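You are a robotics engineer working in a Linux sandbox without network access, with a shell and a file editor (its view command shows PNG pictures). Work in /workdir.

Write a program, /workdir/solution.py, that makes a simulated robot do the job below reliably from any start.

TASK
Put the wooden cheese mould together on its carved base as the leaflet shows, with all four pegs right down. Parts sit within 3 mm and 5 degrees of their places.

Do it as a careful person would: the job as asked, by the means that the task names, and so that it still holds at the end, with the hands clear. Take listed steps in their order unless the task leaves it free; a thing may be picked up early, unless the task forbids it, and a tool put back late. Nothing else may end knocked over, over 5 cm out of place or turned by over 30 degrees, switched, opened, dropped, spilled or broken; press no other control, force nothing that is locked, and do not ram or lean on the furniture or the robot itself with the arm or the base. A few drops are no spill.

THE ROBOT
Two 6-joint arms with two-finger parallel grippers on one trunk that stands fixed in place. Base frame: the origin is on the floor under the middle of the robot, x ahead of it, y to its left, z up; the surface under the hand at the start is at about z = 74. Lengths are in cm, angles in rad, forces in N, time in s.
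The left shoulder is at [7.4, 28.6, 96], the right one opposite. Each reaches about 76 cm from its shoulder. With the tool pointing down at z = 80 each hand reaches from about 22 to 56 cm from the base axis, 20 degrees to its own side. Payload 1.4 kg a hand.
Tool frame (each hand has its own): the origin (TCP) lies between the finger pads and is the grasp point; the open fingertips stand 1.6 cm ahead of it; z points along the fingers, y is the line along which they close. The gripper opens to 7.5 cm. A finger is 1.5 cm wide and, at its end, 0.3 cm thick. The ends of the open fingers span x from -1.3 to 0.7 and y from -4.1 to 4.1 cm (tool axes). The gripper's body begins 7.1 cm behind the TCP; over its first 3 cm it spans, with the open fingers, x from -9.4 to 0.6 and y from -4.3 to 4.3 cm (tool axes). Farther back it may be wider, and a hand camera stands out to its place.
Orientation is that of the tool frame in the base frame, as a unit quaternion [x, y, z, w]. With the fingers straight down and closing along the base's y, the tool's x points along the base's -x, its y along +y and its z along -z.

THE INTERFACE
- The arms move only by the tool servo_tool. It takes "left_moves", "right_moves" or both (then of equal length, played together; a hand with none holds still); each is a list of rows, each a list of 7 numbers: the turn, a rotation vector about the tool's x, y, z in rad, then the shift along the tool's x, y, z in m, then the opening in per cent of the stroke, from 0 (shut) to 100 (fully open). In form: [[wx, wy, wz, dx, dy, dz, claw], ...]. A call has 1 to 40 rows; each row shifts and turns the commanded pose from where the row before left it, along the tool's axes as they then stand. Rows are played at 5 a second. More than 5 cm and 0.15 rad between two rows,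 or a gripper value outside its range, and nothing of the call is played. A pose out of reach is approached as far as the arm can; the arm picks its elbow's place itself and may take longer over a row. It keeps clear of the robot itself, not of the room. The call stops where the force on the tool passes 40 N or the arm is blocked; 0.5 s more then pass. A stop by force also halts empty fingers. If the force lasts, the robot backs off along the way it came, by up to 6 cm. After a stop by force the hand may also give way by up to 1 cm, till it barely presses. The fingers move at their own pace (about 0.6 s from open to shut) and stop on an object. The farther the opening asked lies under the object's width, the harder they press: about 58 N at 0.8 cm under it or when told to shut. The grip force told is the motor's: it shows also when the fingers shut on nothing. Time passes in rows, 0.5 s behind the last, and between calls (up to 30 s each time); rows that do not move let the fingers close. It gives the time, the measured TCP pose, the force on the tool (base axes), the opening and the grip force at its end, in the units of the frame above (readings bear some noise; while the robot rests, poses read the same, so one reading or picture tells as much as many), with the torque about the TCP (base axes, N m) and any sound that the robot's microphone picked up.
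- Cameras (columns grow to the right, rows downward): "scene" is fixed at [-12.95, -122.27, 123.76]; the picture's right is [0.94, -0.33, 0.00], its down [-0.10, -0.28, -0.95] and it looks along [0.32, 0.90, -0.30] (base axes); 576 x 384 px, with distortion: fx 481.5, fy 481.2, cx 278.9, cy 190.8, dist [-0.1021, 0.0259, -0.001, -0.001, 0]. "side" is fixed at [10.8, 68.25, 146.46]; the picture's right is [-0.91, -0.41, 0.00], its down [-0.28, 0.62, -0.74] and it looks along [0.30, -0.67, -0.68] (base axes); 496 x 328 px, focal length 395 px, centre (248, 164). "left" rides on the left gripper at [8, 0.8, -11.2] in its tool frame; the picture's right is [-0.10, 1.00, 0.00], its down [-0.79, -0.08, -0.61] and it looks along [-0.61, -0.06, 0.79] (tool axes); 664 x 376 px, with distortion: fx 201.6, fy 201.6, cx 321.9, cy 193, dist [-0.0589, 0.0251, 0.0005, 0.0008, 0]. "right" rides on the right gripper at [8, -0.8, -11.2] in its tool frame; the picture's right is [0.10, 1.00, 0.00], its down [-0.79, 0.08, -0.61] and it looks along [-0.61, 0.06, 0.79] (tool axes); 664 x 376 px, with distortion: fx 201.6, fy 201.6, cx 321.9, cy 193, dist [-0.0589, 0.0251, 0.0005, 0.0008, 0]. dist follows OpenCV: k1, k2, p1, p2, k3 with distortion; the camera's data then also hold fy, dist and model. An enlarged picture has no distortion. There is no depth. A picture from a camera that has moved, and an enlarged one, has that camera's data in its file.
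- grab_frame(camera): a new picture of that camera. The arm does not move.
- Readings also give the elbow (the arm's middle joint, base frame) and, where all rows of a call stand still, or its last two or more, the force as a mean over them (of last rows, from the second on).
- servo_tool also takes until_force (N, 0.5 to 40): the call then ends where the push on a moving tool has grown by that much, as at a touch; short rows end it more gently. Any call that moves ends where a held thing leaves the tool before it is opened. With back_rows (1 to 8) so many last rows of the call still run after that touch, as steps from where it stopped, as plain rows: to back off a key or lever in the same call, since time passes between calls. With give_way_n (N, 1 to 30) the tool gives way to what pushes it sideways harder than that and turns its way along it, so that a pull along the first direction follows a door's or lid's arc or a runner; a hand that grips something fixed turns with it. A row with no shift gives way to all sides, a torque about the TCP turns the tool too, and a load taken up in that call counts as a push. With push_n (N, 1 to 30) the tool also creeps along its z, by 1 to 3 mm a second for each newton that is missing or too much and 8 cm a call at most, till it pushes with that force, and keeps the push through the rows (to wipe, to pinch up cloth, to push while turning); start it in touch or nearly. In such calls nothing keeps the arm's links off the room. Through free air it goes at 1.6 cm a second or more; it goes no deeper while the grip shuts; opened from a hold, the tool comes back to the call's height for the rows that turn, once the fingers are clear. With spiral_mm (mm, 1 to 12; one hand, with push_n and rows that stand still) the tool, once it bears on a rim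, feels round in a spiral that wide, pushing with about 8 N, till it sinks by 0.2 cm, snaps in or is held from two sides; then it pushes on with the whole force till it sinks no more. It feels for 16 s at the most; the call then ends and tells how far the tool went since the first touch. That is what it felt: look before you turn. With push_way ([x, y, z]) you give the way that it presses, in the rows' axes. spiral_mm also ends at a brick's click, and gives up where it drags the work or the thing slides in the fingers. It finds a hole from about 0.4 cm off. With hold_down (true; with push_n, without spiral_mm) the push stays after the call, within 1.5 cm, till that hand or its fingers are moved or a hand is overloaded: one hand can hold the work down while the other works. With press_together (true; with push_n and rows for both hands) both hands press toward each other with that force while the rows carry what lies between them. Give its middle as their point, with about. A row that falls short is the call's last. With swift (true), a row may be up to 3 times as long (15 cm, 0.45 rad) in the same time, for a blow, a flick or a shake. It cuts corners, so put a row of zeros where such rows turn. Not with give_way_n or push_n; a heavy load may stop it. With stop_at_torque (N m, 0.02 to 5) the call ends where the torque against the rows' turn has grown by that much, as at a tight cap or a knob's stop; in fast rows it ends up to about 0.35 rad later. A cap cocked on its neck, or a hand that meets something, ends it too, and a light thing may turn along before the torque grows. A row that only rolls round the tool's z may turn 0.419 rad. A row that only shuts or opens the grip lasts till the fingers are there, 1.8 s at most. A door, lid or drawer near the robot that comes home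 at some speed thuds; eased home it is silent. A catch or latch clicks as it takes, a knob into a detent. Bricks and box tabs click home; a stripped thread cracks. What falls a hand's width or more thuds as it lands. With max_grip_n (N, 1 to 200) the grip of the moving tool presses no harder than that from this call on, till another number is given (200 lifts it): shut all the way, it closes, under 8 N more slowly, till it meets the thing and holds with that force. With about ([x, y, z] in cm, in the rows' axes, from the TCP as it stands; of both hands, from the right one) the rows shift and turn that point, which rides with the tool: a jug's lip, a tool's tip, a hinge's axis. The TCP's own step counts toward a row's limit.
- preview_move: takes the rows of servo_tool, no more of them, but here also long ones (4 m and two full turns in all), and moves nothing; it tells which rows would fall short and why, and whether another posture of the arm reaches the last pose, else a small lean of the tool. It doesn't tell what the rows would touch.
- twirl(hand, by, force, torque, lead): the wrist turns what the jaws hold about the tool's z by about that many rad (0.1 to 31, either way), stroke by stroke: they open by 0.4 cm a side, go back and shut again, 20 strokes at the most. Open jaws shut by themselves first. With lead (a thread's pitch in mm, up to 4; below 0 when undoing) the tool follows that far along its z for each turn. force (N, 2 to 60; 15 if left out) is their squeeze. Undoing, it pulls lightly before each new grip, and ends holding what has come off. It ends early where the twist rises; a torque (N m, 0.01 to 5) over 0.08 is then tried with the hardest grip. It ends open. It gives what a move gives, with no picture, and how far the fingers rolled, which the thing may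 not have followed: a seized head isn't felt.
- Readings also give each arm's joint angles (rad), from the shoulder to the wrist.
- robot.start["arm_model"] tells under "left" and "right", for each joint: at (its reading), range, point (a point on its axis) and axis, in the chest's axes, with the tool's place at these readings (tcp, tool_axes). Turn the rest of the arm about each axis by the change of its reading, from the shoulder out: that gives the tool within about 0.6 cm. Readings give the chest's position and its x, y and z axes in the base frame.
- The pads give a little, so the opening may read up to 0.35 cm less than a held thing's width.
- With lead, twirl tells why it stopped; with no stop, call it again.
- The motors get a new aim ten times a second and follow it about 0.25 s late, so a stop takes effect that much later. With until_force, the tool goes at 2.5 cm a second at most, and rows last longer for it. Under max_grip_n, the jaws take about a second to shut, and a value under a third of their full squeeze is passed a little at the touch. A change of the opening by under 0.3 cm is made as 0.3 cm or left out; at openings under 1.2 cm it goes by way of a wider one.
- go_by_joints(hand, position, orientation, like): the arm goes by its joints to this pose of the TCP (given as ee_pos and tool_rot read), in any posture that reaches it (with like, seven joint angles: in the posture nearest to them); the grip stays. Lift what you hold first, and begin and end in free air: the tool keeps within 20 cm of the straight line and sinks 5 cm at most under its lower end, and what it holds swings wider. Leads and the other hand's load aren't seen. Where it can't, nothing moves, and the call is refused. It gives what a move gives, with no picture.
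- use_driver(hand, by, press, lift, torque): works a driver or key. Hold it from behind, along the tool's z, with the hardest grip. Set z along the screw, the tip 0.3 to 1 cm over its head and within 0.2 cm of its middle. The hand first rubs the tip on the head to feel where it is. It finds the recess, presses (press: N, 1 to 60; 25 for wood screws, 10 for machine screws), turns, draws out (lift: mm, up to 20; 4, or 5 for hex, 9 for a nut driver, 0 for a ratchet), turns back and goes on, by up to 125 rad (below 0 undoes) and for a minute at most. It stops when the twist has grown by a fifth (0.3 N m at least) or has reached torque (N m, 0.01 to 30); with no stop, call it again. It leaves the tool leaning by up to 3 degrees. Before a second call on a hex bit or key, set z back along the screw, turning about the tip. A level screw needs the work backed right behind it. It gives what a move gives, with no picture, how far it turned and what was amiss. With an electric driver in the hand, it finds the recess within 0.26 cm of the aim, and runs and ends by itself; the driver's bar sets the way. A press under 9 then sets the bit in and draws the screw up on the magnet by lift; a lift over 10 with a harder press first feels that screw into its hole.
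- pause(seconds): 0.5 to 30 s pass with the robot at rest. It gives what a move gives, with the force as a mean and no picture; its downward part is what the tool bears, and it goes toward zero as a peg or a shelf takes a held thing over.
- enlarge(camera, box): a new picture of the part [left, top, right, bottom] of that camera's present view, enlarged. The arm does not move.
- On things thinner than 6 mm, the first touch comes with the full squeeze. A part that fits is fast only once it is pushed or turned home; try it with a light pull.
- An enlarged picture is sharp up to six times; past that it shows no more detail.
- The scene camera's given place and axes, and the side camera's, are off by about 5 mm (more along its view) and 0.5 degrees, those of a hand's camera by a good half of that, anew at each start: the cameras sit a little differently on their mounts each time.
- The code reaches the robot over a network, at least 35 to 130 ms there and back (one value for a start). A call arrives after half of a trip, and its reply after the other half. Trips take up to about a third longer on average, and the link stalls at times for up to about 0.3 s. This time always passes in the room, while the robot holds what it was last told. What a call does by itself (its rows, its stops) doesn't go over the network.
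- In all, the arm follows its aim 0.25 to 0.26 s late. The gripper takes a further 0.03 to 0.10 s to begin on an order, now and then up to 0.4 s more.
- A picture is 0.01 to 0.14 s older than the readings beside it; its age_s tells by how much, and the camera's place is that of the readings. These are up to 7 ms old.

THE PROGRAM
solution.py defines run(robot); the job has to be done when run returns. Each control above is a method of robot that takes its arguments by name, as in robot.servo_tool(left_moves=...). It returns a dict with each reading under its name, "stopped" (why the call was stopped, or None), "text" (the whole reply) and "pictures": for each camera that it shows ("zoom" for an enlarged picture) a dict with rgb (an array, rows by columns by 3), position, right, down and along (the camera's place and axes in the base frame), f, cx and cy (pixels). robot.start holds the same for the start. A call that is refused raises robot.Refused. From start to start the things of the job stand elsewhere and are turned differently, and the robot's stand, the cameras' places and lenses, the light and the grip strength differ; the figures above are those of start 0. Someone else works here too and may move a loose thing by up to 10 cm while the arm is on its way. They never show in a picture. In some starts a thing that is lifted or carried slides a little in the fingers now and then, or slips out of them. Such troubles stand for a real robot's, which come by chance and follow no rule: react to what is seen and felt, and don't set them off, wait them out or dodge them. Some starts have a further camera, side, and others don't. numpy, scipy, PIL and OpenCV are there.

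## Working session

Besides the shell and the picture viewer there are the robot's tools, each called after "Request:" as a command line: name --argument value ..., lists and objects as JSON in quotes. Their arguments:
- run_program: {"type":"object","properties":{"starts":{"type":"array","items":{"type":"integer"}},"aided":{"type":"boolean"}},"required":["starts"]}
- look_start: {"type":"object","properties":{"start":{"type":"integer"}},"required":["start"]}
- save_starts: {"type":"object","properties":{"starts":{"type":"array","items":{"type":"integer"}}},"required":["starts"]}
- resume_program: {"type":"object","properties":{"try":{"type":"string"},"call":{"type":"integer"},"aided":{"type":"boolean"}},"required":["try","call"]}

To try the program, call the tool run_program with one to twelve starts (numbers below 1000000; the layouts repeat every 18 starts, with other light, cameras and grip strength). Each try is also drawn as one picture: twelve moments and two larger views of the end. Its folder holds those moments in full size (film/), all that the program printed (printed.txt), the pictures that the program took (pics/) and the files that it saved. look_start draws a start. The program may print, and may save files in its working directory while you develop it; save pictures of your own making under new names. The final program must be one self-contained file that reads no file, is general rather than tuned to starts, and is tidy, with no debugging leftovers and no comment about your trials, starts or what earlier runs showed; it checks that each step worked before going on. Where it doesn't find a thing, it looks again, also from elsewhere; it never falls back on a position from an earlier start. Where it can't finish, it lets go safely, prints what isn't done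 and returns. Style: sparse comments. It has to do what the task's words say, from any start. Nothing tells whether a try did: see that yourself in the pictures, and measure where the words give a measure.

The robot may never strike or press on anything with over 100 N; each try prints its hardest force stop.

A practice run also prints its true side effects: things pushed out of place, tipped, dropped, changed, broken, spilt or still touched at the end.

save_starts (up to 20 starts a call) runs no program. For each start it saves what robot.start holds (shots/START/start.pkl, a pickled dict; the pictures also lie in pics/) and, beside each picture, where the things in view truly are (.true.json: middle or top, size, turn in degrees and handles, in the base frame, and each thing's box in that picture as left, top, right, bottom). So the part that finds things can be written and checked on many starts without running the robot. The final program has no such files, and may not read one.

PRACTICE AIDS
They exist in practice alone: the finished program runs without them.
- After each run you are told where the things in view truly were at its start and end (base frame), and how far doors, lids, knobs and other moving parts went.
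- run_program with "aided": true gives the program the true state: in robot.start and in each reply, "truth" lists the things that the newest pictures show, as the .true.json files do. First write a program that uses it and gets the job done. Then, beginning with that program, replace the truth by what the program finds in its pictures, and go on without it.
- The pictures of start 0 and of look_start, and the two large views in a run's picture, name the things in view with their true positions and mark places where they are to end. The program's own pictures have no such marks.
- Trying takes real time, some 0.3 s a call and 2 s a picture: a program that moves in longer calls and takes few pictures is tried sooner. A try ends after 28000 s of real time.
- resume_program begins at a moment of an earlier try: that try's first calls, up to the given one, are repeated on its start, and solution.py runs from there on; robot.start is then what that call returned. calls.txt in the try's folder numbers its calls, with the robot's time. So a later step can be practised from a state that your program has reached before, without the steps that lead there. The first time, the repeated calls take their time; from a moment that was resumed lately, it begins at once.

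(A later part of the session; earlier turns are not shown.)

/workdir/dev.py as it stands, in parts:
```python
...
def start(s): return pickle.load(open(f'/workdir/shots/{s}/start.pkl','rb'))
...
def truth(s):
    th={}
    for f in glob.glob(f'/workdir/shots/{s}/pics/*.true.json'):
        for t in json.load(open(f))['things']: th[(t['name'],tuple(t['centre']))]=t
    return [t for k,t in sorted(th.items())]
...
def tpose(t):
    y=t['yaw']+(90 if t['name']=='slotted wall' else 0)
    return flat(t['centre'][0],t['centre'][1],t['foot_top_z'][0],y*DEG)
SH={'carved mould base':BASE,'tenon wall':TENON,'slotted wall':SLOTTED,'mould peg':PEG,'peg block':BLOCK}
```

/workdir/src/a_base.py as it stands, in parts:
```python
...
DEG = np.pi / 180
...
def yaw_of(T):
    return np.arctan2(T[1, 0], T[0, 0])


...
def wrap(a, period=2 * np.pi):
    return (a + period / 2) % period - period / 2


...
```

```bash
cd /workdir && cat src/c_fit.py src/d_arm.py
```

```text
# ---------------------------------------------------------------- fitting shapes to pictures

class View:
    """An undistorted picture with its camera."""

    def __init__(self, pic):
        R = np.array([pic['right'], pic['down'], pic['along']], float).T
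        u, _, vt = np.linalg.svd(R)
        self.C = pose(u @ vt, pic['position'])
        self.f, self.c = float(pic['f']), np.array([pic['cx'], pic['cy']], float)
        rgb = np.ascontiguousarray(pic['rgb'][..., :3])
        self.size = np.array(rgb.shape[1::-1])
        self.K = np.array([[self.f, 0, self.c[0]], [0, pic.get('fy', self.f), self.c[1]], [0, 0, 1]])
        self.dist = np.array(pic.get('dist', np.zeros(5)), float)
        if self.dist.any():
            ideal = np.array([[self.f, 0, self.c[0]], [0, self.f, self.c[1]], [0, 0, 1]])
            maps = cv2.initUndistortRectifyMap(self.K, self.dist, None, ideal, tuple(map(int, self.size)), cv2.CV_32FC1)
            rgb = cv2.remap(rgb, *maps, cv2.INTER_LINEAR, borderMode=cv2.BORDER_REPLICATE)
        self.rgb = rgb
        self.soft = cv2.GaussianBlur(rgb.astype(np.float32), (0, 0), 0.8)

    def project(self, X):
        return X[..., :2] / np.maximum(X[..., 2:], 0.5) * self.f + self.c

    def rays(self, uv):
        return np.concatenate([(uv - self.c) / self.f, np.ones(uv.shape[:-1] + (1,))], axis=-1)

    def inside(self, uv, margin=0):
        return ((uv > margin) & (uv < self.size - 1 - margin)).all(axis=-1)

    def sample(self, uv):
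        uv = uv.astype(np.float32)
        return cv2.remap(self.soft, uv[..., 0], uv[..., 1], cv2.INTER_LINEAR, borderMode=cv2.BORDER_REPLICATE)


class Item:
    """A shape in a fit. Its pose is in the world, or in the camera if it rides along.
    slack (shift, turn; in its own axes, about pivot) is how far the fit may move it."""

    def __init__(self, shape, T, slack=0.0, rides=False, used=True, pivot=(0, 0, 0)):
        self.shape, self.T, self.rides, self.used = shape, T.copy(), rides, used
        self.slack = np.maximum(np.ones(6) * slack, 1e-4)
        self.pivot = shift(*pivot)
        self.seen = self.found = 0
        self.spread = self.slack

    @property
    def share(self):
        return self.found / max(self.seen, 1)


def tint(rgb):
    v = np.log(rgb + 6.0)
    return np.stack([v[..., 0] - v[..., 1], v[..., 1] - v[..., 2]], axis=-1)


def cast(rays, items, poses, grow=0.0):
    """Depth, item number and face normal of what each ray from the camera meets first."""
    depth, who, normal = np.full(len(rays), 1e3), np.full(len(rays), -1), np.zeros((len(rays), 3))
    unit = rays / np.linalg.norm(rays, axis=1, keepdims=True)
    for k, (item, T) in enumerate(zip(items, poses)):
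        for solid in item.shape.solids:
            pts = apply(T, solid.pts)
            mid = pts.mean(0)
            reach = np.linalg.norm(pts - mid, axis=1).max() + 2 * grow
            near = np.flatnonzero(mid @ mid - np.maximum(unit @ mid, 0) ** 2 < reach ** 2)
            if not len(near):
                continue
            n = solid.planes[:, :3] @ T[:3, :3].T
            slope = rays[near] @ n.T
            slope[np.abs(slope) < 1e-9] = 1e-9
            t = (n @ T[:3, 3] - solid.planes[:, 3] + grow) / slope
            entries = np.where(slope < 0, t, -1e9)
            enter, leave = entries.max(1), np.where(slope > 0, t, 1e9).min(1)
            hit = (enter < leave) & (enter > 0.5) & (enter < depth[near])
            i = near[hit]
            depth[i], who[i], normal[i] = enter[hit], k, n[entries.argmax(1)[hit]]
    return depth, who, normal


EDGE, MARK, LINE = range(3)


def segments(shape, eye):
    """The shape's segments that can show from eye (in its frame), and their kinds."""
    segs, kinds = [], []
    for solid in shape.solids:
        front = solid.planes[:, :3] @ eye + solid.planes[:, 3] > 0
        a, b = solid.edges[:, 2], solid.edges[:, 3]
        sharp = (solid.planes[a, :3] * solid.planes[b, :3]).sum(1) < 0.88
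        segs.append(solid.pts[solid.edges[(front[a] != front[b]) | (front[a] & sharp), :2]])
        kinds += [EDGE] * len(segs[-1])
    for flat_segs, kind in ((shape.marks, MARK), (shape.lines, LINE)):
        segs.append(flat_segs[flat_segs[:, 0, 2] < eye[2] - 1])
        kinds += [kind] * len(segs[-1])
    return np.vstack(segs), np.array(kinds)


def outline(view, items, poses, pitch=6.0):
    """Points along the visible edges: place in their item, item, pixel, normal, kind, step in tint, weight."""
    parts = []
    for k, (item, T) in enumerate(zip(items, poses)):
        if not item.used:
            continue
        segs, kinds = segments(item.shape, inv(T)[:3, 3])
        ends = apply(T, segs)
        span = np.diff(view.project(ends), axis=1)[:, 0]
        length = np.linalg.norm(span, axis=1)
        count = np.where((ends[..., 2].min(1) > 1) & (length > 0.5), np.minimum(np.ceil(length / pitch), 150), 0).astype(int)
        i = np.repeat(np.arange(len(segs)), count)
        t = (np.arange(len(i)) - np.repeat(np.cumsum(count) - count, count) + 0.5) / count[i]
        X = segs[i, 0] + t[:, None] * (segs[i, 1] - segs[i, 0])
        n = span[i, ::-1] * (1, -1) / length[i, None]
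        parts.append((X, np.full(len(i), k), apply(T, X), n, kinds[i], np.minimum(length[i] / count[i] / pitch, 1)))
    X, own, Xc, n, kind, weight = map(np.concatenate, zip(*parts))
    uv = view.project(Xc)
    keep = view.inside(uv, 4)
    X, own, Xc, n, kind, weight, uv = (v[keep] for v in (X, own, Xc, n, kind, weight, uv))
    rays = view.rays(np.vstack([uv, uv - 1.5 * n, uv + 1.5 * n]))
    depth, who, normal = (v.reshape(3, len(uv), *v.shape[1:]) for v in cast(rays, items, poses))
    colour = np.array([item.shape.colour for item in items] + [GREY])[who]
    gap = ((rays.reshape(3, -1, 3)[2] * depth[2, :, None] - rays.reshape(3, -1, 3)[1] * depth[1, :, None]) * normal[1]).sum(1)
    smooth = ((normal[1] * normal[2]).sum(1) > 0.88) & (np.abs(gap) < 0.2) & (colour[1] == colour[2])
    keep = (depth[0] > Xc[:, 2] - 0.12) & ((who[1] == own) | (who[2] == own)) & ((kind != EDGE) | ~smooth)
    gripper = [k for k, item in enumerate(items) if item.shape.colour == BLACK]
    if gripper:
        hidden = cast(rays[:len(uv)], [items[k] for k in gripper], [poses[k] for k in gripper], 0.15)[0] < Xc[:, 2]
        keep &= ~hidden | np.isin(own, gripper)
    step = TINT[colour[2]] - TINT[colour[1]]
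    dark = (colour[2] >= BROWN).astype(int) - (colour[1] >= BROWN)
    return tuple(v[keep] for v in (X, own, uv, n, kind, step, dark, weight))


def edge_candidates(view, uv, n, kind, step, dark, window):
    """Offsets along each normal at which the picture has an edge, and how well each suits (0 to 1)."""
    s = np.arange(-window - 4, window + 5)
    line = uv[:, None] + s[None, :, None] * n[:, None]
    along = n[:, None, ::-1] * (1, -1)
    rgb = sum(view.sample(line + k * along) for k in (-1.5, 0, 1.5)) / 3
    lum = np.log(rgb.mean(2) + 12)
    slope = np.linalg.norm(rgb[:, 4:-2] - rgb[:, 2:-4], axis=2)
    trough = (lum[:, :-6] + lum[:, 6:]) / 2 - lum[:, 3:-3]
    peaks = np.where((kind == LINE)[:, None], trough, slope)
    a, b, c = peaks[:, :-2], peaks[:, 1:-1], peaks[:, 2:]
    offset = s[4:-4] + np.clip(0.5 * (a - c) / np.minimum(a - 2 * b + c, -1e-6), -0.5, 0.5)
    rise = lum[:, 6:-2] - lum[:, 2:-6]
    hue = tint(rgb)
    change = hue[:, 7:-1] - hue[:, 1:-7]
    size = np.linalg.norm(step, axis=1)[:, None]
    match = (change * step[:, None]).sum(2) / np.maximum(size, 0.1) ** 2
    suit = np.where(size > 0.1, (match - 0.12) / 0.35, 0.5 * (np.abs(rise) - 0.02) / 0.1)
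    suit = np.clip(suit, 0, np.where(size > 0.1, 1, 0.5))
    suit = np.where((dark != 0)[:, None], np.maximum(suit, np.clip((-rise * dark[:, None] - 0.05) / 0.3, 0, 0.8)), suit)
    suit = np.where((kind == MARK)[:, None], np.clip((-rise - 0.03) / 0.12, 0, 1), suit)
    thin = np.minimum(lum[:, 1:-7], lum[:, 7:-1]) - lum[:, 4:-4]
    suit = np.where((kind == LINE)[:, None], np.clip((thin - 0.02) / 0.08, 0, 1), suit)
    strongest = cv2.dilate(b.astype(np.float32), np.ones((1, 7), np.uint8))
    suit = suit * ((b > a) & (b >= c)) * (b / np.maximum(strongest, 1e-6)) ** 2 * view.inside(line[:, 4:-4], 1)
    best = np.argsort(-suit, axis=1)[:, :6]
    return np.take_along_axis(offset, best, 1), np.take_along_axis(suit, best, 1)


def twist(v):
    return pose(rotm(v[3:]), v[:3])


def fit(view, C, items, slack, pivot, windows=(24, 12, 6, 4)):
    """Moves the camera C (by about slack, in the axes of the pose pivot) and the items till their edges
    lie on the picture's. Gives the camera's pose and how well it is known."""
    sigma = np.concatenate([np.maximum(np.ones(6) * slack, 1e-4)] + [item.slack for item in items])
    x = np.zeros(len(sigma))
    rides = np.array([item.rides for item in items])
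    eye = inv(C) @ pivot
    H = np.diag(sigma ** -2.0)

    def frames():
        world = eye @ twist(x[:6])
        own = [(np.eye(4) if item.rides else world @ inv(pivot)) @ item.T @ item.pivot @ twist(x[6 * k + 6:6 * k + 12])
               for k, item in enumerate(items)]
        return world, own, [F @ inv(item.pivot) for F, item in zip(own, items)]

    own, weight, good = np.zeros(0, int), np.zeros(0), np.zeros(0)
    for window in windows:
        X, own, uv, n, kind, step, dark, weight = outline(view, items, frames()[2])
        good = np.zeros(len(X))
        if len(X) < 8:
            break
        offset, suit = edge_candidates(view, uv, n, kind, step, dark, window)
        goal = (uv * n).sum(1)[:, None] + offset
        for width in np.geomspace(window / 2.5, max(window / 8, 0.8), 6):
            world, pivots, poses = frames()
            P = np.array(poses)[own]
            Xc = np.einsum('nij,nj->ni', P[:, :3, :3], X) + P[:, :3, 3]
            miss = goal - (view.project(Xc) * n).sum(1)[:, None]
            w = suit * np.exp(-0.5 * (miss / width) ** 2)
            total = w.sum(1)
            r = (w * miss).sum(1) / (total + 1e-9)
            w = weight * total / (total + 0.15) * np.maximum(suit.max(1), 0.2) / (2.0 * width) ** 2
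            grad = np.c_[n, -(n * Xc[:, :2]).sum(1) / Xc[:, 2]] * view.f / Xc[:, 2:]
            J = np.zeros((len(X), len(x)))
            for k, (F, rows) in enumerate([(world, ~rides[own])] + [(F, own == k) for k, F in enumerate(pivots)]):
                lever = np.cross(Xc[rows] - F[:3, 3], grad[rows])
                J[rows, 6 * k:6 * k + 6] = np.c_[grad[rows] @ F[:3, :3], lever @ F[:3, :3]]
            H = (J.T * w) @ J + np.diag(sigma ** -2.0)
            x += np.linalg.solve(H, J.T @ (w * r) - x / sigma ** 2)
            good = (suit * (np.abs(miss) < 1.6)).max(1) > 0.15
        weight = weight * np.where((kind == EDGE) & ~step.any(1), 0.3, 1)
    spread = np.sqrt(np.diag(np.linalg.inv(H)))
    for k, item in enumerate(items):
        item.T = item.T @ item.pivot @ twist(x[6 * k + 6:6 * k + 12]) @ inv(item.pivot)
        item.seen, item.found = weight[own == k].sum(), (weight * good)[own == k].sum()
        item.spread = spread[6 * k + 6:6 * k + 12]
    return pivot @ inv(eye @ twist(x[:6])), spread[:6]


def gripper_items(mount, gap, used=False):
    """The gripper as its own camera sees it; mount is the camera's pose in the tool."""
    T = inv(mount)
    return [Item(FINGERS[s], T @ shift(y=s * gap / 2), rides=True, used=used) for s in (-1, 1)] + [
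        Item(PALM, T, rides=True, used=False)]


# ---------------------------------------------------------------- one arm

class Trouble(Exception):
    """A step did not go as it should."""


class Dropped(Trouble):
    pass


# Per joint: how far the command must lead before it moves, and how much a small step scatters.
FRICTION = np.array([0.7, 1.8, 1.15, 0.8, 0.8, 0.85]) * DEG
SCATTER = np.array([0.12, 0.25, 0.3, 0.1, 0.07, 0.3]) * DEG
MOVING = np.array([[k >> j & 1 for j in range(6)] for k in range(1, 64)], float)


class Arm:
    """Poses given to it are true ones; `error` (in axes that swing with the arm) leads there from the readings."""

    def __init__(self, robot, name):
        self.robot, self.name, self.side = robot, name, 1 if name == 'left' else -1
        self.take(robot.start)
        self.command = self.read
        self.lens = View(robot.start['pictures'][name])
        self.mount = inv(self.read) @ self.lens.C
        self.camera_as_read = self.mount.copy()
        self.error = np.zeros(6)
        self.claw = 100.0
        self.stick = FRICTION * [[1, 1.1, 1, 0.9, 0.9, 0.9], [1, 0.9, 1, 0.9, 1, 1]]
        self.held = self.grip = None

    def take(self, reply):
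        signs = (-self.side, 1, 1, 1, self.side, self.side)
        self.q = (np.delete(reply[self.name + '_joint angles'], 2) - (0, 0, 0, 0, np.pi / 2, 0)) * signs
        self.blend(pose(Rot.from_quat(reply[self.name + '_tool_rot']).as_matrix(), reply[self.name + '_ee_pos']))
        self.gap = reply[self.name + '_finger_gap']

    def blend(self, T, point=(0, 0, 0)):
        """Refines the joint angles by a reading of the tool's pose, which is best at the given point."""
        weight = np.repeat((0.07, 0.5), 3)
        J = jacobian(self.side, self.q, point) * weight[:, None]
        miss = offset(tool_pose(self.side, self.q) @ shift(*point), T @ shift(*point)) * weight
        self.q = self.q + np.linalg.solve(J.T @ J + np.eye(6), J.T @ miss)
        self.read = tool_pose(self.side, self.q)

    def swing(self, T):
        return np.kron(np.eye(2), rotm((0, 0, np.arctan2(T[1, 3] - 30 * self.side, T[0, 3] - 6))))

    @property
    def T(self):
        return moved(self.read, self.swing(self.read) @ self.error)

    def correct(self, T):
        self.error = self.swing(self.read).T @ offset(self.read, T)

    def angles(self, T):
        """The joint readings at which the tool truly is at T."""
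        return joints(self.side, moved(T, -self.swing(T) @ self.error))[0]

    def play(self, qs, **options):
        rows, poses, last = [], [], self.command
        for q in qs:
            goal = tool_pose(self.side, np.clip(q, LOW + (0, 0, FORE_BEND, 0, 0, 0), HIGH))
            d = offset(last, goal)
            n = int(max(np.linalg.norm(d[:3]) / 4.8, np.linalg.norm(d[3:]) / 0.145)) + 1
            for T in [between(last, goal, k / n) for k in range(1, n + 1)]:
                step = inv(last) @ T
                rows.append([*map(float, rotv(step)), *map(float, step[:3, 3] / 100), float(self.claw)])
                poses.append(last := T)
        for i in range(0, len(rows), 40):
            reply = self.robot.servo_tool(**{self.name + '_moves': rows[i:i + 40]}, **options)
            self.take(reply)
            self.command = self.read if reply['stopped'] else poses[i:i + 40][-1]
            if self.held and self.gap < 0.9:
                raise Dropped(f'a {self.held.name} slipped out of the {self.name} hand')
            if reply['stopped']:
                raise Trouble(reply['stopped'])

    def follow(self, qs, hold=2):
        """Plays joint angles, each ahead by the friction that holds its joint back."""
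        qs = np.array(qs)
        lead, leads = np.zeros(6), []
        for step in np.diff(qs, axis=0, prepend=[self.q]):
            lead = np.clip(lead + 2.5 * step, -0.75 * self.stick[0], 0.75 * self.stick[1])
            leads.append(lead)
        self.play([*(qs + leads), *[qs[-1] + lead] * hold, qs[-1]])

    def stretch(self, A, B, pace, swing=False):
        """Poses from A to B, eased in and out: on a straight line, or by the joints."""
        qa, qb = joints(self.side, np.array([A, B]))[0]
        size = max(np.linalg.norm(B[:3, 3] - A[:3, 3]) / pace, np.abs(qb - qa).max() / 0.11 if swing else 0,
                   np.linalg.norm(rotv(inv(A) @ B)) / 0.11)
        t = np.arange(1, (n := int(1.25 * size) + 1) + 1) / n
        t = 0.5 * t + 0.25 * (1 - np.cos(np.pi * t))
        return [tool_pose(self.side, qa + s * (qb - qa)) if swing else between(A, B, s) for s in t]

    def slide(self, *goals, pace=1.5):
        poses = [self.T, *goals]
        self.follow([self.angles(T) for A, B in zip(poses, poses[1:]) for T in self.stretch(A, B, pace)])

    def settle(self, goal, point=(0, 0, 0), tol=(0.15, 0.15, 0.2, 0.02, 0.02, 0.02), axes=np.eye(4), above=0.0, tries=8):
        """Nudges the joints over their friction till the tool's `point` is within tol (along axes) of goal's,
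        or that far above it on the arc along which the shoulder alone lowers it."""
        tol = np.asarray(tol, float)
        for left in range(tries, -1, -1):
            J = jacobian(self.side, self.q, point)
            miss = offset(self.T @ shift(*point), goal @ shift(*point))
            scale = np.kron(np.eye(2), axes[:3, :3].T) / tol[:, None]
            if above:
                scale = scale @ (np.eye(6) - np.outer(J[:, 1] / J[2, 1] - np.eye(6)[2], np.eye(6)[2]))
                miss += above * J[:, 1] / J[2, 1]
            miss, J = scale @ miss, scale @ J
            if np.abs(miss).max() < 1 or not left:
                return np.abs(miss).max() < 1
            A = J * MOVING[:, None]
            dq = np.linalg.solve(A.swapaxes(1, 2) @ A + np.diag(0.002 / SCATTER ** 2), (miss @ A)[..., None])[..., 0]
            cost = ((dq @ J.T - miss) ** 2).sum(1) + 0.3 * ((A * (SCATTER + 0.25 * np.abs(dq))[:, None]) ** 2).sum((1, 2))
            self.nudge(dq[np.argmin(cost + 0.1 * MOVING.sum(1))])

    def nudge(self, dq, learn=True):
        q, way, moving = self.q, (dq > 0).astype(int), np.abs(dq) > 0.02 * DEG
        stick = self.stick[way, range(6)]
        if np.abs(dq).max() < 0.5 * DEG:
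            self.play([q + moving * (1.5 * np.sign(dq) * stick + 1.6 * dq), q + dq])
        else:
            self.play([q + moving * (np.sign(dq) * stick + 0.8 * dq)] * 3 + [q + 0.8 * dq])
        got = (self.q - q) * np.sign(dq)
        lack = np.where(got < np.minimum(0.05 * DEG, 0.4 * np.abs(dq)), 0.1 * FRICTION, 0.5 * (np.abs(dq) - got))
        stick = stick + learn * moving * np.clip(lack, -0.15 * FRICTION, 0.15 * FRICTION)
        self.stick[way, range(6)] = np.clip(stick, 0.4 * FRICTION, 1.8 * FRICTION)

    def sink(self, depth):
        """Lowers the hand by the shoulder alone; friction holds the other joints where they are."""
        q, way = self.q, np.eye(6)[1]
        dq = -depth / jacobian(self.side, q)[2, 1]
        lead = np.sign(dq) * self.stick[int(dq > 0), 1]
        self.play([q + way * (lead + s * dq) for s in (0, 0.3, 0.6, 0.9, 0.9)] + [q + way * dq])

    def set_claw(self, width, **options):
        self.claw = float(np.clip(width / 7.5 * 100, 0, 100))
        self.play([self.q] * 4, **options)

    def picture(self, pts=None):
        """A picture from the hand's camera; enlarged round pts (world) if given."""
        if pts is None:
            view = View(self.robot.grab_frame(camera=self.name)['pictures'][self.name])
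        else:
            X = apply(inv(self.T @ self.mount), pts)
            X[:, 2] = np.maximum(X[:, 2], np.maximum(0.5 * np.hypot(X[:, 0], X[:, 1]), 1))
            uv = cv2.projectPoints(X, np.zeros(3), np.zeros(3), self.lens.K, self.lens.dist)[0][:, 0]
            lo, hi = np.clip(uv.min(0), 0, self.lens.size - 60), np.clip(uv.max(0), 60, self.lens.size)
            frame = [int(v) for v in (*lo, *np.maximum(hi, lo + 40))]
            view = View(self.robot.enlarge(camera=self.name, box=frame)['pictures']['zoom'])
        self.blend(view.C @ inv(self.camera_as_read), self.camera_as_read[:3, 3])
        return view
```

```bash
cd /workdir && cat src/e_world.py src/g_job.py
```

```text
# ---------------------------------------------------------------- keeping track of things

# How far things can stray (shift and turn, in their own axes): in their seats, and between the fingers.
PLAY = {TENON: (0.4, 0.1, 0.15, 0.02, 0.015, 0.012), SLOTTED: (0.1, 0.4, 0.1, 0.03, 0.01, 0.03),
        PEG: (0.06, 0.06, 0.4, 0.02, 0.02, 0)}
IN_HAND = (0.3, 0.15, 0.3, 0.004, 0.04, 0.012)

STAND = ((-20, -42, 77), (17, 42, 84.4))


class Thing:
    def __init__(self, name, shape, T, on=None):
        self.name, self.shape, self.T, self.on = name, shape, T, on
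        self.share = 0.0

    @property
    def pts(self):
        return apply(self.T, self.shape.pts)


def around(pts, margin):
    return (pts[:, None] + box((-margin, margin), (-margin, margin), (-margin / 2, margin / 2))).reshape(-1, 3)


def gripper_points(gap):
    h = np.linspace(-1.6, 6.4, 9)
    back, thick = np.interp(h, FINGER[:, 0], FINGER[:, 1]), np.interp(h, FINGER[:, 0], FINGER[:, 2])
    fingers = [np.c_[0.62 + (back - 0.62) * u, s * (gap / 2 + thick), -h] for u in (0, 0.5, 1) for s in (-1, 1)]
    return np.vstack(fingers + [box((-9.5, -4.4, 0.8), (-4.4, 0, 4.4), (-6.2,)), box((7.3, 10), (-2, 2), (-10.6, -12.5))])


def box_distance(pts, lo, hi):
    d = np.maximum(np.subtract(lo, pts), pts - hi)
    return np.linalg.norm(np.maximum(d, 0), axis=-1) + np.minimum(d.max(-1), 0)


class Bench:
    def __init__(self, robot):
        self.robot = robot
        self.arms = [Arm(robot, 'left'), Arm(robot, 'right')]
        self.things = []

    def all(self, shape):
        return [t for t in self.things if t.shape is shape]

    def look(self, arm, anchor, doubt=0.5, region=None):
        """Measures the anchor, what sits on it and what the hand holds. A difference along the table moves the
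        things; one in height or tilt is the arm's."""
        held = arm.held
        if held:
            held.T = arm.T @ arm.grip
        family = [t for t in self.things if t is not held and anchor in (t, t.on)]
        region = np.vstack([t.pts for t in family + [held] * bool(held)]) if region is None else region
        view = arm.picture(around(region, 1.2 * doubt))
        C = arm.T @ arm.mount
        items = {t: Item(t.shape, t.T, PLAY[t.shape] if t.on is anchor else 0, used=t in family) for t in self.things}
        if held:
            items[held] = Item(held.shape, inv(arm.mount) @ arm.grip, IN_HAND, rides=True, pivot=inv(arm.grip)[:3, 3])
        first = max(doubt * view.f / np.linalg.norm(C[:3, 3] - region.mean(0)), 8)
        windows = np.geomspace(first, 4, 3 + int(first > 12) + int(first > 24)).astype(int)
        slack = (doubt, doubt, 0.5 * doubt, 0.02, 0.02, 0.04 * doubt)
        C, _ = fit(view, C, [*items.values(), *gripper_items(arm.mount, arm.gap)], slack, shift(*arm.T[:3, 3]), windows)
        self.last = view, C, items
        tool = C @ inv(arm.mount)
        along = flat(*arm.T[:2, 3], 0, -offset(arm.T, tool)[5]) @ shift(*-tool[:2, 3])
        for t in family + [held] * bool(held):
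            t.share = items[t].share
        arm.correct(along @ tool)
        for t in family:
            t.T = along @ items[t].T
        if held:
            arm.grip = arm.mount @ items[held].T
            held.T = arm.T @ arm.grip

    def calibrate(self, arm):
        """Finds where the fingers truly are in their camera's view."""
        view = arm.picture(apply(arm.T, box((-5, 1.5), (-5.5, 5.5), (-3, 2.5))))
        fingers = [Item(FINGERS[s], shift(y=s * arm.gap / 2), (0, 0.05, 0, 0, 0, 0)) for s in (-1, 1)]
        mount, _ = fit(view, arm.mount, fingers, (0.3, 0.3, 0.3, 0.003, 0.003, 0.003), arm.mount, (24, 12, 6, 4))
        self.last = view, mount, dict(enumerate(fingers))
        if min(f.share for f in fingers) > 0.5:
            arm.mount = mount

    def clearance(self, tools, gap, ignore=()):
        """The least distance from the gripper at these poses to the robot's stand and to the things."""
        pts = np.einsum('...ij,pj->...pi', tools[..., :3, :3], gripper_points(gap)) + tools[..., None, :3, 3]
        least = box_distance(pts, *STAND).min(-1)
        for t in self.things:
            if t not in ignore:
                least = np.minimum(least, box_distance(apply(inv(t.T), pts), t.shape.pts.min(0), t.shape.pts.max(0)).min(-1))
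        return least

    def travel(self, arm, goal):
        """Up, over and down to the goal, above everything on the table."""
        body = np.vstack([gripper_points(arm.gap)] + ([apply(arm.grip, arm.held.shape.pts)] if arm.held else []))

        def raised(T):
            pts = apply(T, body)
            return shift(z=max(0, (np.interp(pts[:, 0], (19, 24), (86.5, 84.5)) - pts[:, 2]).max())) @ T

        A, B = raised(arm.T), raised(goal)
        path = arm.stretch(arm.T, A, 2) + [raised(T) for T in arm.stretch(A, B, 4, True)] + arm.stretch(B, goal, 2)
        arm.follow([arm.angles(T) for T in path])

    def park(self, arm):
        goal = flat(24, 44 * arm.side, 97, 0.6 * arm.side) @ DOWN
        if np.linalg.norm(arm.T[:3, 3] - goal[:3, 3]) > 4:
            self.travel(arm, goal)


# ---------------------------------------------------------------- the job

def grasps(shape):
    """Tool poses in a part's frame, and what speaks against each."""
    if shape is PEG:
        ways = [(shift(z=6.25) @ turn(z=yaw * DEG), tilt, 0) for yaw in range(0, 360, 15) for tilt in range(0, 36, 5)]
    else:
        ways = [(turn(z=end) @ shift(x, 0, 4.4), tilt, 0.15 * abs(x))
                for end in (0, np.pi) for x in (-2.5, 0, 2.5) for tilt in range(-10, 36, 5)]
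    return (np.array([T @ DOWN @ turn(y=-tilt * DEG) @ shift(z=-0.7) for T, tilt, _ in ways]),
            np.array([cost + ((tilt - 10) / 20) ** 2 for _, tilt, cost in ways]))


GRASPS = {shape: grasps(shape) for shape in (TENON, SLOTTED, PEG)}
OPENING = {TENON: 3.2, SLOTTED: 3.2, PEG: 2.9}
SEATS = {TENON: [shift(0, s * SEAT, DECK) for s in (-1, 1)],
         SLOTTED: [flat(s * 5.8, 0, DECK, -s * np.pi / 2) for s in (-1, 1)],
         PEG: [shift(s * HOLE_X, u * SEAT, DECK + WALL_H - PEG_SHAFT) for s in (-1, 1) for u in (-1, 1)]}
APPROACH = {TENON: [shift(z=2.5)], SLOTTED: [shift(y=4.6), shift(0, 4.8, 2)], PEG: [shift(z=4.5)]}


class Job(Bench):
    def merit(self, arm, part, poses, ignore):
        """How well each grasp suits the part at all these poses; below 0 it does not."""
        G, cost = GRASPS[part.shape]
        tools = np.array(poses)[:, None] @ G
        room = np.minimum(leeway(arm.side, tools) - 1.2, 4 * self.clearance(tools, OPENING[part.shape], ignore) - 1.2).min(0)
        return np.where(room > 0, 3 + np.minimum(room, 3) - np.minimum(cost, 2.9), room)

    def plan(self, part, seat):
        """The best arm, grasp and way round for taking the part to the seat: (merit, arm, grasp, turn)."""
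        base, = self.all(BASE)
        ways = []
        for arm in self.arms:
            pick = self.merit(arm, part, [part.T, shift(z=3) @ part.T], [part])
            poses = [base.T @ seat @ T for T in [np.eye(4)] + APPROACH[part.shape]]
            put = self.merit(arm, part, poses, [t for t in self.things if t.on is not base and t.shape is not BLOCK])
            turns = 24 if part.shape is PEG else 2
            for k in range(turns):
                both = np.minimum(pick, np.roll(put, -k * len(put) // turns)) + 0.1 * np.minimum(pick + np.roll(put, -k * len(put) // turns), 12) * 0
                ways.append((both.max(), arm, GRASPS[part.shape][0][both.argmax()], turn(z=2 * np.pi * k / turns)))
        return max(ways, key=lambda way: way[0])

    def pick(self, arm, part, G):
        anchor = part.on or part
        self.park(self.arms[arm.side > 0])
        arm.claw = OPENING[part.shape] / 0.075
        self.travel(arm, shift(z=6) @ part.T @ G)
        self.look(arm, anchor, 2.0)
        arm.slide(shift(z=3.2) @ part.T @ G)
        self.look(arm, anchor, 0.6)
        arm.settle(shift(z=3.2) @ part.T @ G, tol=(0.2, 0.2, 0.4, 0.03, 0.03, 0.03))
        arm.slide(part.T @ G, pace=0.8)
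        arm.settle(part.T @ G, (0, 0, 0.7), (0.12, 0.12, 0.15, 0.02, 0.02, 0.02))
        arm.set_claw(0)
        if not 1.1 < arm.gap < 2:
            raise Trouble(f'the {arm.name} hand missed a {part.name}')
        arm.held, arm.grip, part.on = part, inv(G), None
        if part.shape is PEG:
            spin = turn(z=yaw_of(G) + np.pi)
            arm.grip = arm.grip @ spin
        arm.slide(shift(z=3.5) @ arm.T, pace=0.6)

    def enter(self, arm, base, mouth, tol, depth):
        """Lowers the held part's foot into an opening; mouth() gives the part's pose as it goes in."""
        part = arm.held
        for attempt in range(6):
            for again in range(4):
                self.look(arm, base)
                aim = mouth() @ inv(arm.grip), arm.grip[:3, 3], tol, base.T, 0.35
                if arm.settle(*aim, tries=0):
                    break
                arm.settle(*aim)
            arm.sink(part.T[2, 3] - mouth()[2, 3] + depth)
            self.look(arm, base)
            if part.T[2, 3] < mouth()[2, 3] - 0.3:
                return
            arm.sink(-0.5)
        raise Trouble(f'a {part.name} does not go in')

    def release(self, arm, on):
        part, arm.held = arm.held, None
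        part.T, part.on = arm.T @ arm.grip, on
        arm.set_claw(OPENING[part.shape])
        arm.slide(shift(z=4) @ arm.T, pace=0.8)
        self.look(arm, on or part)

    def put_tenon(self, arm, seat):
        """Leaning a little, the wall is drawn across the groove till its lower edge catches in it."""
        base, = self.all(BASE)

        def goal(across, up, lean=3 * DEG):
            return base.T @ seat @ shift(0, across, up) @ turn(x=lean) @ inv(arm.grip)

        def height():
            return (inv(base.T @ seat) @ arm.T @ arm.grip)[2, 3]

        self.travel(arm, goal(0.15, 3))
        self.look(arm, base, 2.0)
        for attempt in range(5):
            arm.slide(goal(0.15, 1.2), pace=0.8)
            self.look(arm, base)
            arm.settle(goal(0.15, 0.6), arm.grip[:3, 3], (0.12, 0.08, 0.25, 0.012, 0.015, 0.008), base.T, 0.35)
            arm.sink(0.6)
            for across in (-0.3, -0.7, -1.1, -1.6):
                if height() > 0.35:
                    arm.slide(goal(across, -0.1), pace=0.25)
            self.look(arm, base)
            if height() < 0.4:
                arm.slide(goal(0, -0.1, 0), pace=0.3)
                self.look(arm, base)
                return self.release(arm, base)
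        raise Trouble('a tenon wall does not go into its groove')

    def put_slotted(self, arm, seat, way):
        base, = self.all(BASE)

        def goal(out, up=0.0):
            return base.T @ seat @ shift(0, out, up) @ way @ inv(arm.grip)

        self.travel(arm, goal(5.3, 3))
        self.look(arm, base, 2.0)
        arm.slide(goal(4.7, 0.8), pace=0.8)
        for out, up in ((4.7, 0.4), (4.4, 0.0), (3.6, 0.0), (3.0, 0), (1.5, 0), (0.5, 0), (0, 0)):
            self.look(arm, base)
            arm.slide(goal(out, up), pace=0.4)
            arm.settle(goal(out, up), apply(arm.grip, (0, 0, 3)), (0.2, 0.07, 0.1, 0.012, 0.03, 0.015), base.T)
        self.look(arm, base)
        self.release(arm, base)

    def put_peg(self, arm, seat, way):
        base, = self.all(BASE)
        wall = min((t for t in self.all(TENON)), key=lambda t: np.linalg.norm(t.T[:3, 3] - (base.T @ seat)[:3, 3]))
        end = np.sign((inv(wall.T) @ base.T @ seat)[0, 3])
        yaw = yaw_of(seat @ way)

        def mouth():
            return pose(rotm((0, 0, yaw_of(base.T) + yaw)), apply(wall.T, (end * HOLE_X, 0, TENON_TOP)))

        self.travel(arm, shift(z=4) @ mouth() @ inv(arm.grip))
        self.look(arm, base, 2.0)
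        arm.slide(shift(z=0.8) @ mouth() @ inv(arm.grip), pace=0.8)
        self.enter(arm, base, mouth, (0.05, 0.05, 0.2, 0.02, 0.02, 0.1), 0.7)
        arm.slide(shift(z=-2.6) @ mouth() @ inv(arm.grip), pace=0.4)
        self.look(arm, base)
        self.release(arm, base)
```

```bash
cd /workdir && cat exp/devlog.py exp/e10.py exp/e12.py dev.py mk.sh mont2.py lay.py
```

```text
import pickle,time,builtins,traceback
np.set_printoptions(precision=2,suppress=True,linewidth=200,floatmode='fixed')
LOG=open('log.txt','w')
class S: n=0;calls=0;t=0;pic=0;truth=None;views=[];nud=0
def log(*a): print(f'[{S.calls} {S.t:.0f}s]',*a,file=LOG,flush=True)
def six(T): return np.r_[T[:3,3],rotv(T)/DEG]
def six_flat(T):
    y=yaw_of(T);return np.r_[T[:3,3],rotv(turn(z=-y)@T)[:2]/DEG,y/DEG]
def draw(view,C,items):
    im=view.rgb.copy()
    poses=[it.T if it.rides else inv(C)@it.T for it in items]
    X,own,uv,n,kind,step,dark,w=outline(view,items,poses)
    if len(X)<1: return im
    off,suit=edge_candidates(view,uv,n,kind,step,dark,4)
    good=(suit*(np.abs(off)<1.6)).max(1)>0.15
    for p,g in zip(uv,good): cv2.circle(im,tuple(np.round(p*8).astype(int)),7,(0,255,0) if g else (255,0,255),-1,cv2.LINE_AA,3)
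    return im
class Spy:
    def __init__(s,robot): s._r=robot;s.start=robot.start;s.Refused=robot.Refused
    def __getattr__(s,k):
        f=getattr(s._r,k)
        def g(**kw):
            r=f(**kw);S.calls+=1;S.t=r.get('t',S.t);S.reply=r
            if r.get('truth'): S.truth=r['truth']
            if r.get('stopped'): log('STOPPED',r['stopped'],'|',r['text'][:300])
            elif 'sound' in r.get('text','') or 'hear' in r.get('text',''): log('TEXT',[l for l in r['text'].splitlines() if 'sound' in l or 'hear' in l])
            return r
        return g
def wrapm(cls,name,after=None,before=None):
    if not hasattr(cls,name): return
    f=getattr(cls,name)
    def g(self,*a,**k):
        if before: before(self,*a,**k)
        r=f(self,*a,**k)
        if after: after(self,r,*a,**k)
        return r
    setattr(cls,name,g)
def savefit(self,arm,tag):
    view,C,items=self.last
    its=list(items.values())+(gripper_items(arm.mount,arm.gap) if tag!='cal' else [])
    S.pic+=1
    im=draw(view,C,its);cv2.putText(im,f'{S.pic} call {S.calls} {tag}',(5,15),0,.5,(255,255,0))
    cv2.imwrite(f'fit{S.pic:03d}.jpg',im[...,::-1],[1,88])
def after_look(self,r,arm,anchor,*a,**k):
    savefit(self,arm,anchor.name)
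    e=arm.error
    log(f'look#{S.pic}',arm.name,anchor.name,'%.2f'%anchor.share,six_flat(anchor.T)[[0,1,5]],'err',e[2:3],e[3:5]/DEG,'f',int(self.last[0].f),'->',r)
    for t in self.things:
        if t is arm.held or (t.on is anchor and (t.shape is not PEG or not arm.held)):
            log('      ','HELD' if t is arm.held else '    ',t.name[:5],'%.2f'%t.share,six_flat(inv(anchor.T)@t.T),*(('grip',six(inv(arm.grip))[:3]) if t is arm.held else ()))
wrapm(Bench,'look',after_look)
wrapm(Bench,'calibrate',lambda self,r,arm:(savefit(self,arm,'cal'),log('cal',arm.name,six(inv(arm.camera_as_read)@arm.mount),[round(i.share,2) for i in self.last[2].values()])))
def bs(self,*a,**k): S.n=S.calls
def af(self,r,goal,point=(0,0,0),*a,**k):
    if S.calls>S.n: m=offset(self.T@shift(*point),goal@shift(*point));log('   settle',r,S.calls-S.n,m[:3],m[3:]/DEG)
wrapm(Arm,'settle',af,bs)
def asl(self,r,*g,**k): m=offset(self.T,g[-1]);log('   slide miss',m[:3],m[3:]/DEG,'F',S.reply[self.name+'_force'])
wrapm(Arm,'slide',asl)
def bsk(self,d): S.T0=self.T
wrapm(Arm,'sink',lambda self,r,d:log('   sink %.2f'%d,offset(S.T0,self.T)[:3],'F',S.reply[self.name+'_force']),bsk)
wrapm(Arm,'set_claw',lambda self,r,w,**k:log('   claw',w,self.gap))
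def tpose(t):
    return flat(t['centre'][0],t['centre'][1],t['foot_top_z'][0],(t['yaw']+(90 if t['name']=='slotted wall' else 0))*DEG)
SH={'carved mould base':BASE,'tenon wall':TENON,'slotted wall':SLOTTED,'mould peg':PEG,'peg block':BLOCK}
def from_truth(job,truth):
    job.things=[Thing(t['name'],SH[t['name']],tpose(t)) for t in truth if t['name'] in SH]
    for p in job.all(PEG): p.on=job.all(BLOCK)[0]
def run(robot):
    job=Job(Spy(robot));from_truth(job,robot.start['truth'])
    for a in job.arms: job.calibrate(a)
    for shape in (TENON,SLOTTED,PEG):
        seats=list(SEATS[shape]);parts=job.all(shape)
        while seats:
            (m,arm,G,way),part,i=max(((job.plan(p,s),p,i) for p in parts for i,s in enumerate(seats)),key=lambda w:w[0][0])
            seat=seats.pop(i);parts.remove(part)
            log('PLAN',part.name,m,arm.name,six(G),six(seat),six(way))
            job.pick(arm,part,G)
            if shape is TENON: job.put_tenon(arm,seat@way)
            if shape is SLOTTED: job.put_slotted(arm,seat,way)
            if shape is PEG: job.put_peg(arm,seat,way@turn(z=yaw_of(G)+np.pi))
    job.park(arm)
def run(robot):
    job=Job(Spy(robot));out=[]
    def tool(x,y,z,yaw,tilt): return flat(x,y,z,yaw*DEG)@DOWN@turn(y=-tilt*DEG)
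    for arm in job.arms[::-1]:
        s=arm.side
        job.park(job.arms[s>0])
        for P in ((25,22*s,100,0,3),(42,22*s,100,0,8),(38,34*s,100,-70*s,0)):
            job.travel(arm,tool(*P))
            r=job.robot.grab_frame(camera=arm.name)
            out.append(dict(kind='wide',h=arm.name,pic=r['pictures'][arm.name],T=arm.T,gap=arm.gap,truth=r['truth']))
            if P[0]==25:
                v=arm.picture(apply(arm.T, box((-4, 1.5), (-5.2, 5.2), (-2, 2.5))))
                out.append(dict(kind='fingers',h=arm.name,pic=S.reply['pictures']['zoom'],T=arm.T,gap=arm.gap,mount=arm.mount))
    pickle.dump(out,open('log.pkl','wb'))
import pickle,sys,json,glob
exec(open('/workdir/src/a_base.py').read())
exec(open('/workdir/exp/common.py').read())
from scipy.optimize import least_squares
from scipy.ndimage import map_coordinates
def proj(p,Xc): return np.c_[Xc[:,0]/Xc[:,2]*p['f']+p['cx'],Xc[:,1]/Xc[:,2]*p['f']+p['cy']]
def pnp(p,X,uv):
    K=np.array([[p['f'],0,p['cx']],[0,p['f'],p['cy']],[0,0,1]])
    ok,r,t=cv2.solvePnP(np.array(X,float),np.array(uv,float),K,None,flags=cv2.SOLVEPNP_SQPNP)
    r,t=cv2.solvePnPRefineLM(np.array(X,float),np.array(uv,float),K,None,r,t)
    return pose(rotm(r),t.ravel())
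def rect(p,T,o,ax,ay,ru,rv,s=50):
    u=np.arange(ru[0],ru[1],1/s);v=np.arange(rv[1],rv[0],-1/s)
    U,V=np.meshgrid(u,v)
    X=np.array(o)+U.reshape(-1,1)*np.array(ax)+V.reshape(-1,1)*np.array(ay)
    uv=proj(p,apply(T,X)).astype(np.float32)
    im=cv2.remap(np.ascontiguousarray(p['rgb']),uv[:,0].reshape(U.shape),uv[:,1].reshape(U.shape),cv2.INTER_CUBIC)
    for a in range(int(np.ceil(ru[0])),int(ru[1])+1):
        x=int(round((a-ru[0])*s));cv2.line(im,(x,0),(x,12),(0,0,255),1);cv2.putText(im,str(a),(x+2,24),0,.4,(0,0,255))
    for a in range(int(np.ceil(rv[0])),int(rv[1])+1):
        y=int(round((rv[1]-a)*s));cv2.line(im,(0,y),(12,y),(0,0,255),1);cv2.putText(im,str(a),(14,y+4),0,.4,(0,0,255))
    return im
def save(f,im): cv2.imwrite(f,np.ascontiguousarray(im[...,::-1]))
def start(s): return pickle.load(open(f'/workdir/shots/{s}/start.pkl','rb'))
def ray(p,uv):
    K=np.array([[p['f'],0,p['cx']],[0,p.get('fy',p['f']),p['cy']],[0,0,1]])
    n=cv2.undistortPoints(np.array([[uv]],float),K,np.array(p.get('dist',[0]*5),float))[0,0]
    C=campose(p);d=C[:3,:3]@np.r_[n,1];return C[:3,3],d/np.linalg.norm(d)
def tri(rays):
    A=sum(np.eye(3)-np.outer(d,d) for o,d in rays);b=sum((np.eye(3)-np.outer(d,d))@o for o,d in rays)
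    return np.linalg.solve(A,b)
def truth(s):
    th={}
    for f in glob.glob(f'/workdir/shots/{s}/pics/*.true.json'):
        for t in json.load(open(f))['things']: th[(t['name'],tuple(t['centre']))]=t
    return [t for k,t in sorted(th.items())]
for _f in ('b_shapes','c_fit'): exec(open(f'/workdir/src/{_f}.py').read())
def draw(view,C,items,scale=1):
    im=cv2.resize(view.rgb,None,fx=scale,fy=scale,interpolation=cv2.INTER_CUBIC)
    poses=[it.T if it.rides else inv(C)@it.T for it in items]
    X,own,uv,n,kind,step,dark,w=outline(view,items,poses)
    if len(X)<1: return im
    off,suit=edge_candidates(view,uv,n,kind,step,dark,4)
    good=(suit*(np.abs(off)<1.6)).max(1)>0.15
    for p,g in zip(uv,good): cv2.circle(im,tuple(np.round(((p+.5)*scale-.5)*8).astype(int)),8,(0,255,0) if g else (255,0,255),-1,cv2.LINE_AA,3)
    return im
def tile(ims,cols):
    ims=list(ims)
    while len(ims)%cols: ims.append(np.zeros_like(ims[0]))
    return np.vstack([np.hstack(ims[i:i+cols]) for i in range(0,len(ims),cols)])
def tpose(t):
    y=t['yaw']+(90 if t['name']=='slotted wall' else 0)
    return flat(t['centre'][0],t['centre'][1],t['foot_top_z'][0],y*DEG)
SH={'carved mould base':BASE,'tenon wall':TENON,'slotted wall':SLOTTED,'mould peg':PEG,'peg block':BLOCK}
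#!/bin/bash
cd /workdir; cat src/*.py "$@" > solution.py; python3 -c "import ast;ast.parse(open('solution.py').read())"
import sys,glob
from PIL import Image,ImageDraw
def mont(files,out,cols=3,w=560):
    ims=[Image.open(f).convert('RGB') for f in files]
    h=int(w*ims[0].size[1]/ims[0].size[0])
    M=Image.new('RGB',(w*cols,h*((len(ims)+cols-1)//cols)))
    for i,(im,f) in enumerate(zip(ims,files)):
        im=im.resize((w,h));ImageDraw.Draw(im).text((3,3),f.split('/')[-1],fill='yellow')
        M.paste(im,((i%cols)*w,(i//cols)*h))
    M.save(out)
if __name__=='__main__':
    mont(sys.argv[4:],sys.argv[1],int(sys.argv[2]),int(sys.argv[3]))
import json,glob,pickle,numpy as np
from PIL import Image
for s in range(18):
    th={}
    for f in glob.glob(f'shots/{s}/pics/*.true.json'):
        for t in json.load(open(f))['things']:
            th[(t['name'],tuple(t['centre']))]=t
    st=pickle.load(open(f'shots/{s}/start.pkl','rb'))
    print('---',s,st['left_ee_pos'],st['right_ee_pos'],st['chest position'],list(st['pictures']),st['pictures']['scene']['position'], st['pictures']['left']['f'], st['pictures']['left']['rgb'].shape)
    for k,t in sorted(th.items()):
        if t['name']=='mould peg': continue
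        print('  ',t['name'],t['centre'],t['size'],t['yaw'],t['tilt'],t['foot_top_z'])
    print('   pegs',[t['centre'] for k,t in sorted(th.items()) if t['name']=='mould peg'],[t['size'] for k,t in sorted(th.items()) if t['name']=='mould peg'][:1])
```

View /workdir/start0/pics/000_scene.png

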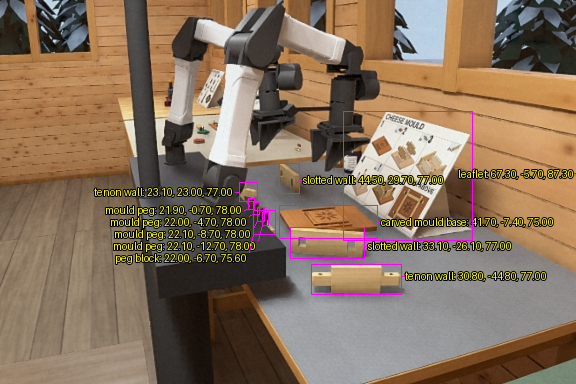

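```bash
cd /workdir && ls runs/017_start0 | head -20; ls runs/017_start0 | wc -l; ls runs/017_start0/film | head -30; cat > lay2.py <<'E'
from dev import *
for s in range(18):
    th=truth(s)
    o=[]
    for t in th:
        if t['name'] in SH and t['name']!='mould peg':
            T=tpose(t);o.append('%s(%.0f,%.0f,%.0f)'%({'carved mould base':'B','tenon wall':'T','slotted wall':'S','peg block':'K'}[t['name']],T[0,3],T[1,3],wrap(yaw_of(T),np.pi)/DEG))
    st=start(s)
    print(s,' '.join(o),'side' in st['pictures'], [t['name'] for t in th if t['name'] not in SH])
E
python3 lay2.py
```

```text
calls.txt
film
film.png
fit001.jpg
fit002.jpg
fit003.jpg
fit004.jpg
fit005.jpg
fit006.jpg
fit007.jpg
fit008.jpg
fit009.jpg
fit010.jpg
fit011.jpg
fit012.jpg
fit013.jpg
fit014.jpg
fit015.jpg
fit016.jpg
fit017.jpg
139
00_0s.png
01_35s.png
02_78s.png
03_103s.png
04_150s.png
05_214s.png
06_298s.png
07_408s.png
08_565s.png
09_663s.png
10_775s.png
11_873s.png
0 B(42,-7,-7) K(22,-7,-89) S(33,-26,-31) S(44,30,88) T(23,23,-56) T(31,-45,-21) True ['leaflet']
1 B(55,11,-59) K(36,6,-69) S(43,-12,-15) S(55,43,-12) T(35,30,-74) T(37,-33,85) True []
2 B(57,7,6) K(37,13,-88) S(51,-22,10) S(62,24,-23) T(38,-24,-77) T(47,30,80) True []
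3 B(44,-3,-53) K(23,-10,88) S(27,26,-61) S(42,-29,-20) T(19,22,88) T(24,-29,-89) True ['leaflet']
4 B(58,1,75) K(39,-5,70) S(52,-27,-77) S(62,24,42) T(44,24,-8) T(45,-37,-78) True []
5 B(51,-13,-90) K(28,-16,-74) S(45,17,-59) S(49,-36,-26) T(31,14,45) T(50,-29,1) True []
6 B(52,0,-15) K(31,-12,-84) S(46,34,0) S(52,-41,-45) T(44,-26,35) T(48,23,-1) True []
7 B(47,4,10) K(28,4,86) S(49,30,73) S(53,-21,-52) T(32,-22,-24) T(33,26,80) True []
8 B(38,7,6) K(20,-0,-78) S(23,29,-87) S(27,-25,-47) T(30,34,-76) T(35,-12,-2) True ['leaflet']
9 B(57,7,16) K(38,13,-89) S(53,-18,-71) S(62,36,-42) T(40,-18,-84) T(40,35,-72) True []
10 B(58,-2,69) K(35,4,-86) S(49,36,72) S(60,-29,-61) T(42,25,80) T(43,-27,47) True []
11 B(39,10,-11) K(20,10,-88) S(30,-16,80) S(44,35,-35) T(21,-19,-84) T(25,34,-27) True ['leaflet']
12 B(50,0,-86) K(34,2,-87) S(48,27,-34) S(59,-20,-35) T(42,16,6) T(44,-36,64) True ['leaflet']
13 B(42,-1,-79) K(25,8,89) S(38,22,42) S(39,-21,-20) T(20,14,-90) T(32,-42,69) True ['leaflet']
14 B(44,-2,32) K(26,2,89) S(41,-23,-23) S(43,33,45) T(24,32,-77) T(30,-37,-45) True ['leaflet']
15 B(48,11,-53) K(27,9,-83) S(35,-30,-2) S(44,42,-72) T(32,36,-41) T(48,-13,38) True ['leaflet']
16 B(42,6,-52) K(22,11,81) S(37,-23,36) S(50,26,-18) T(22,-9,82) T(30,30,13) True ['leaflet']
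17 B(48,-5,-79) K(30,-12,-74) S(44,21,0) S(53,-32,-78) T(28,-36,-84) T(34,14,-16) True ['leaflet']
```

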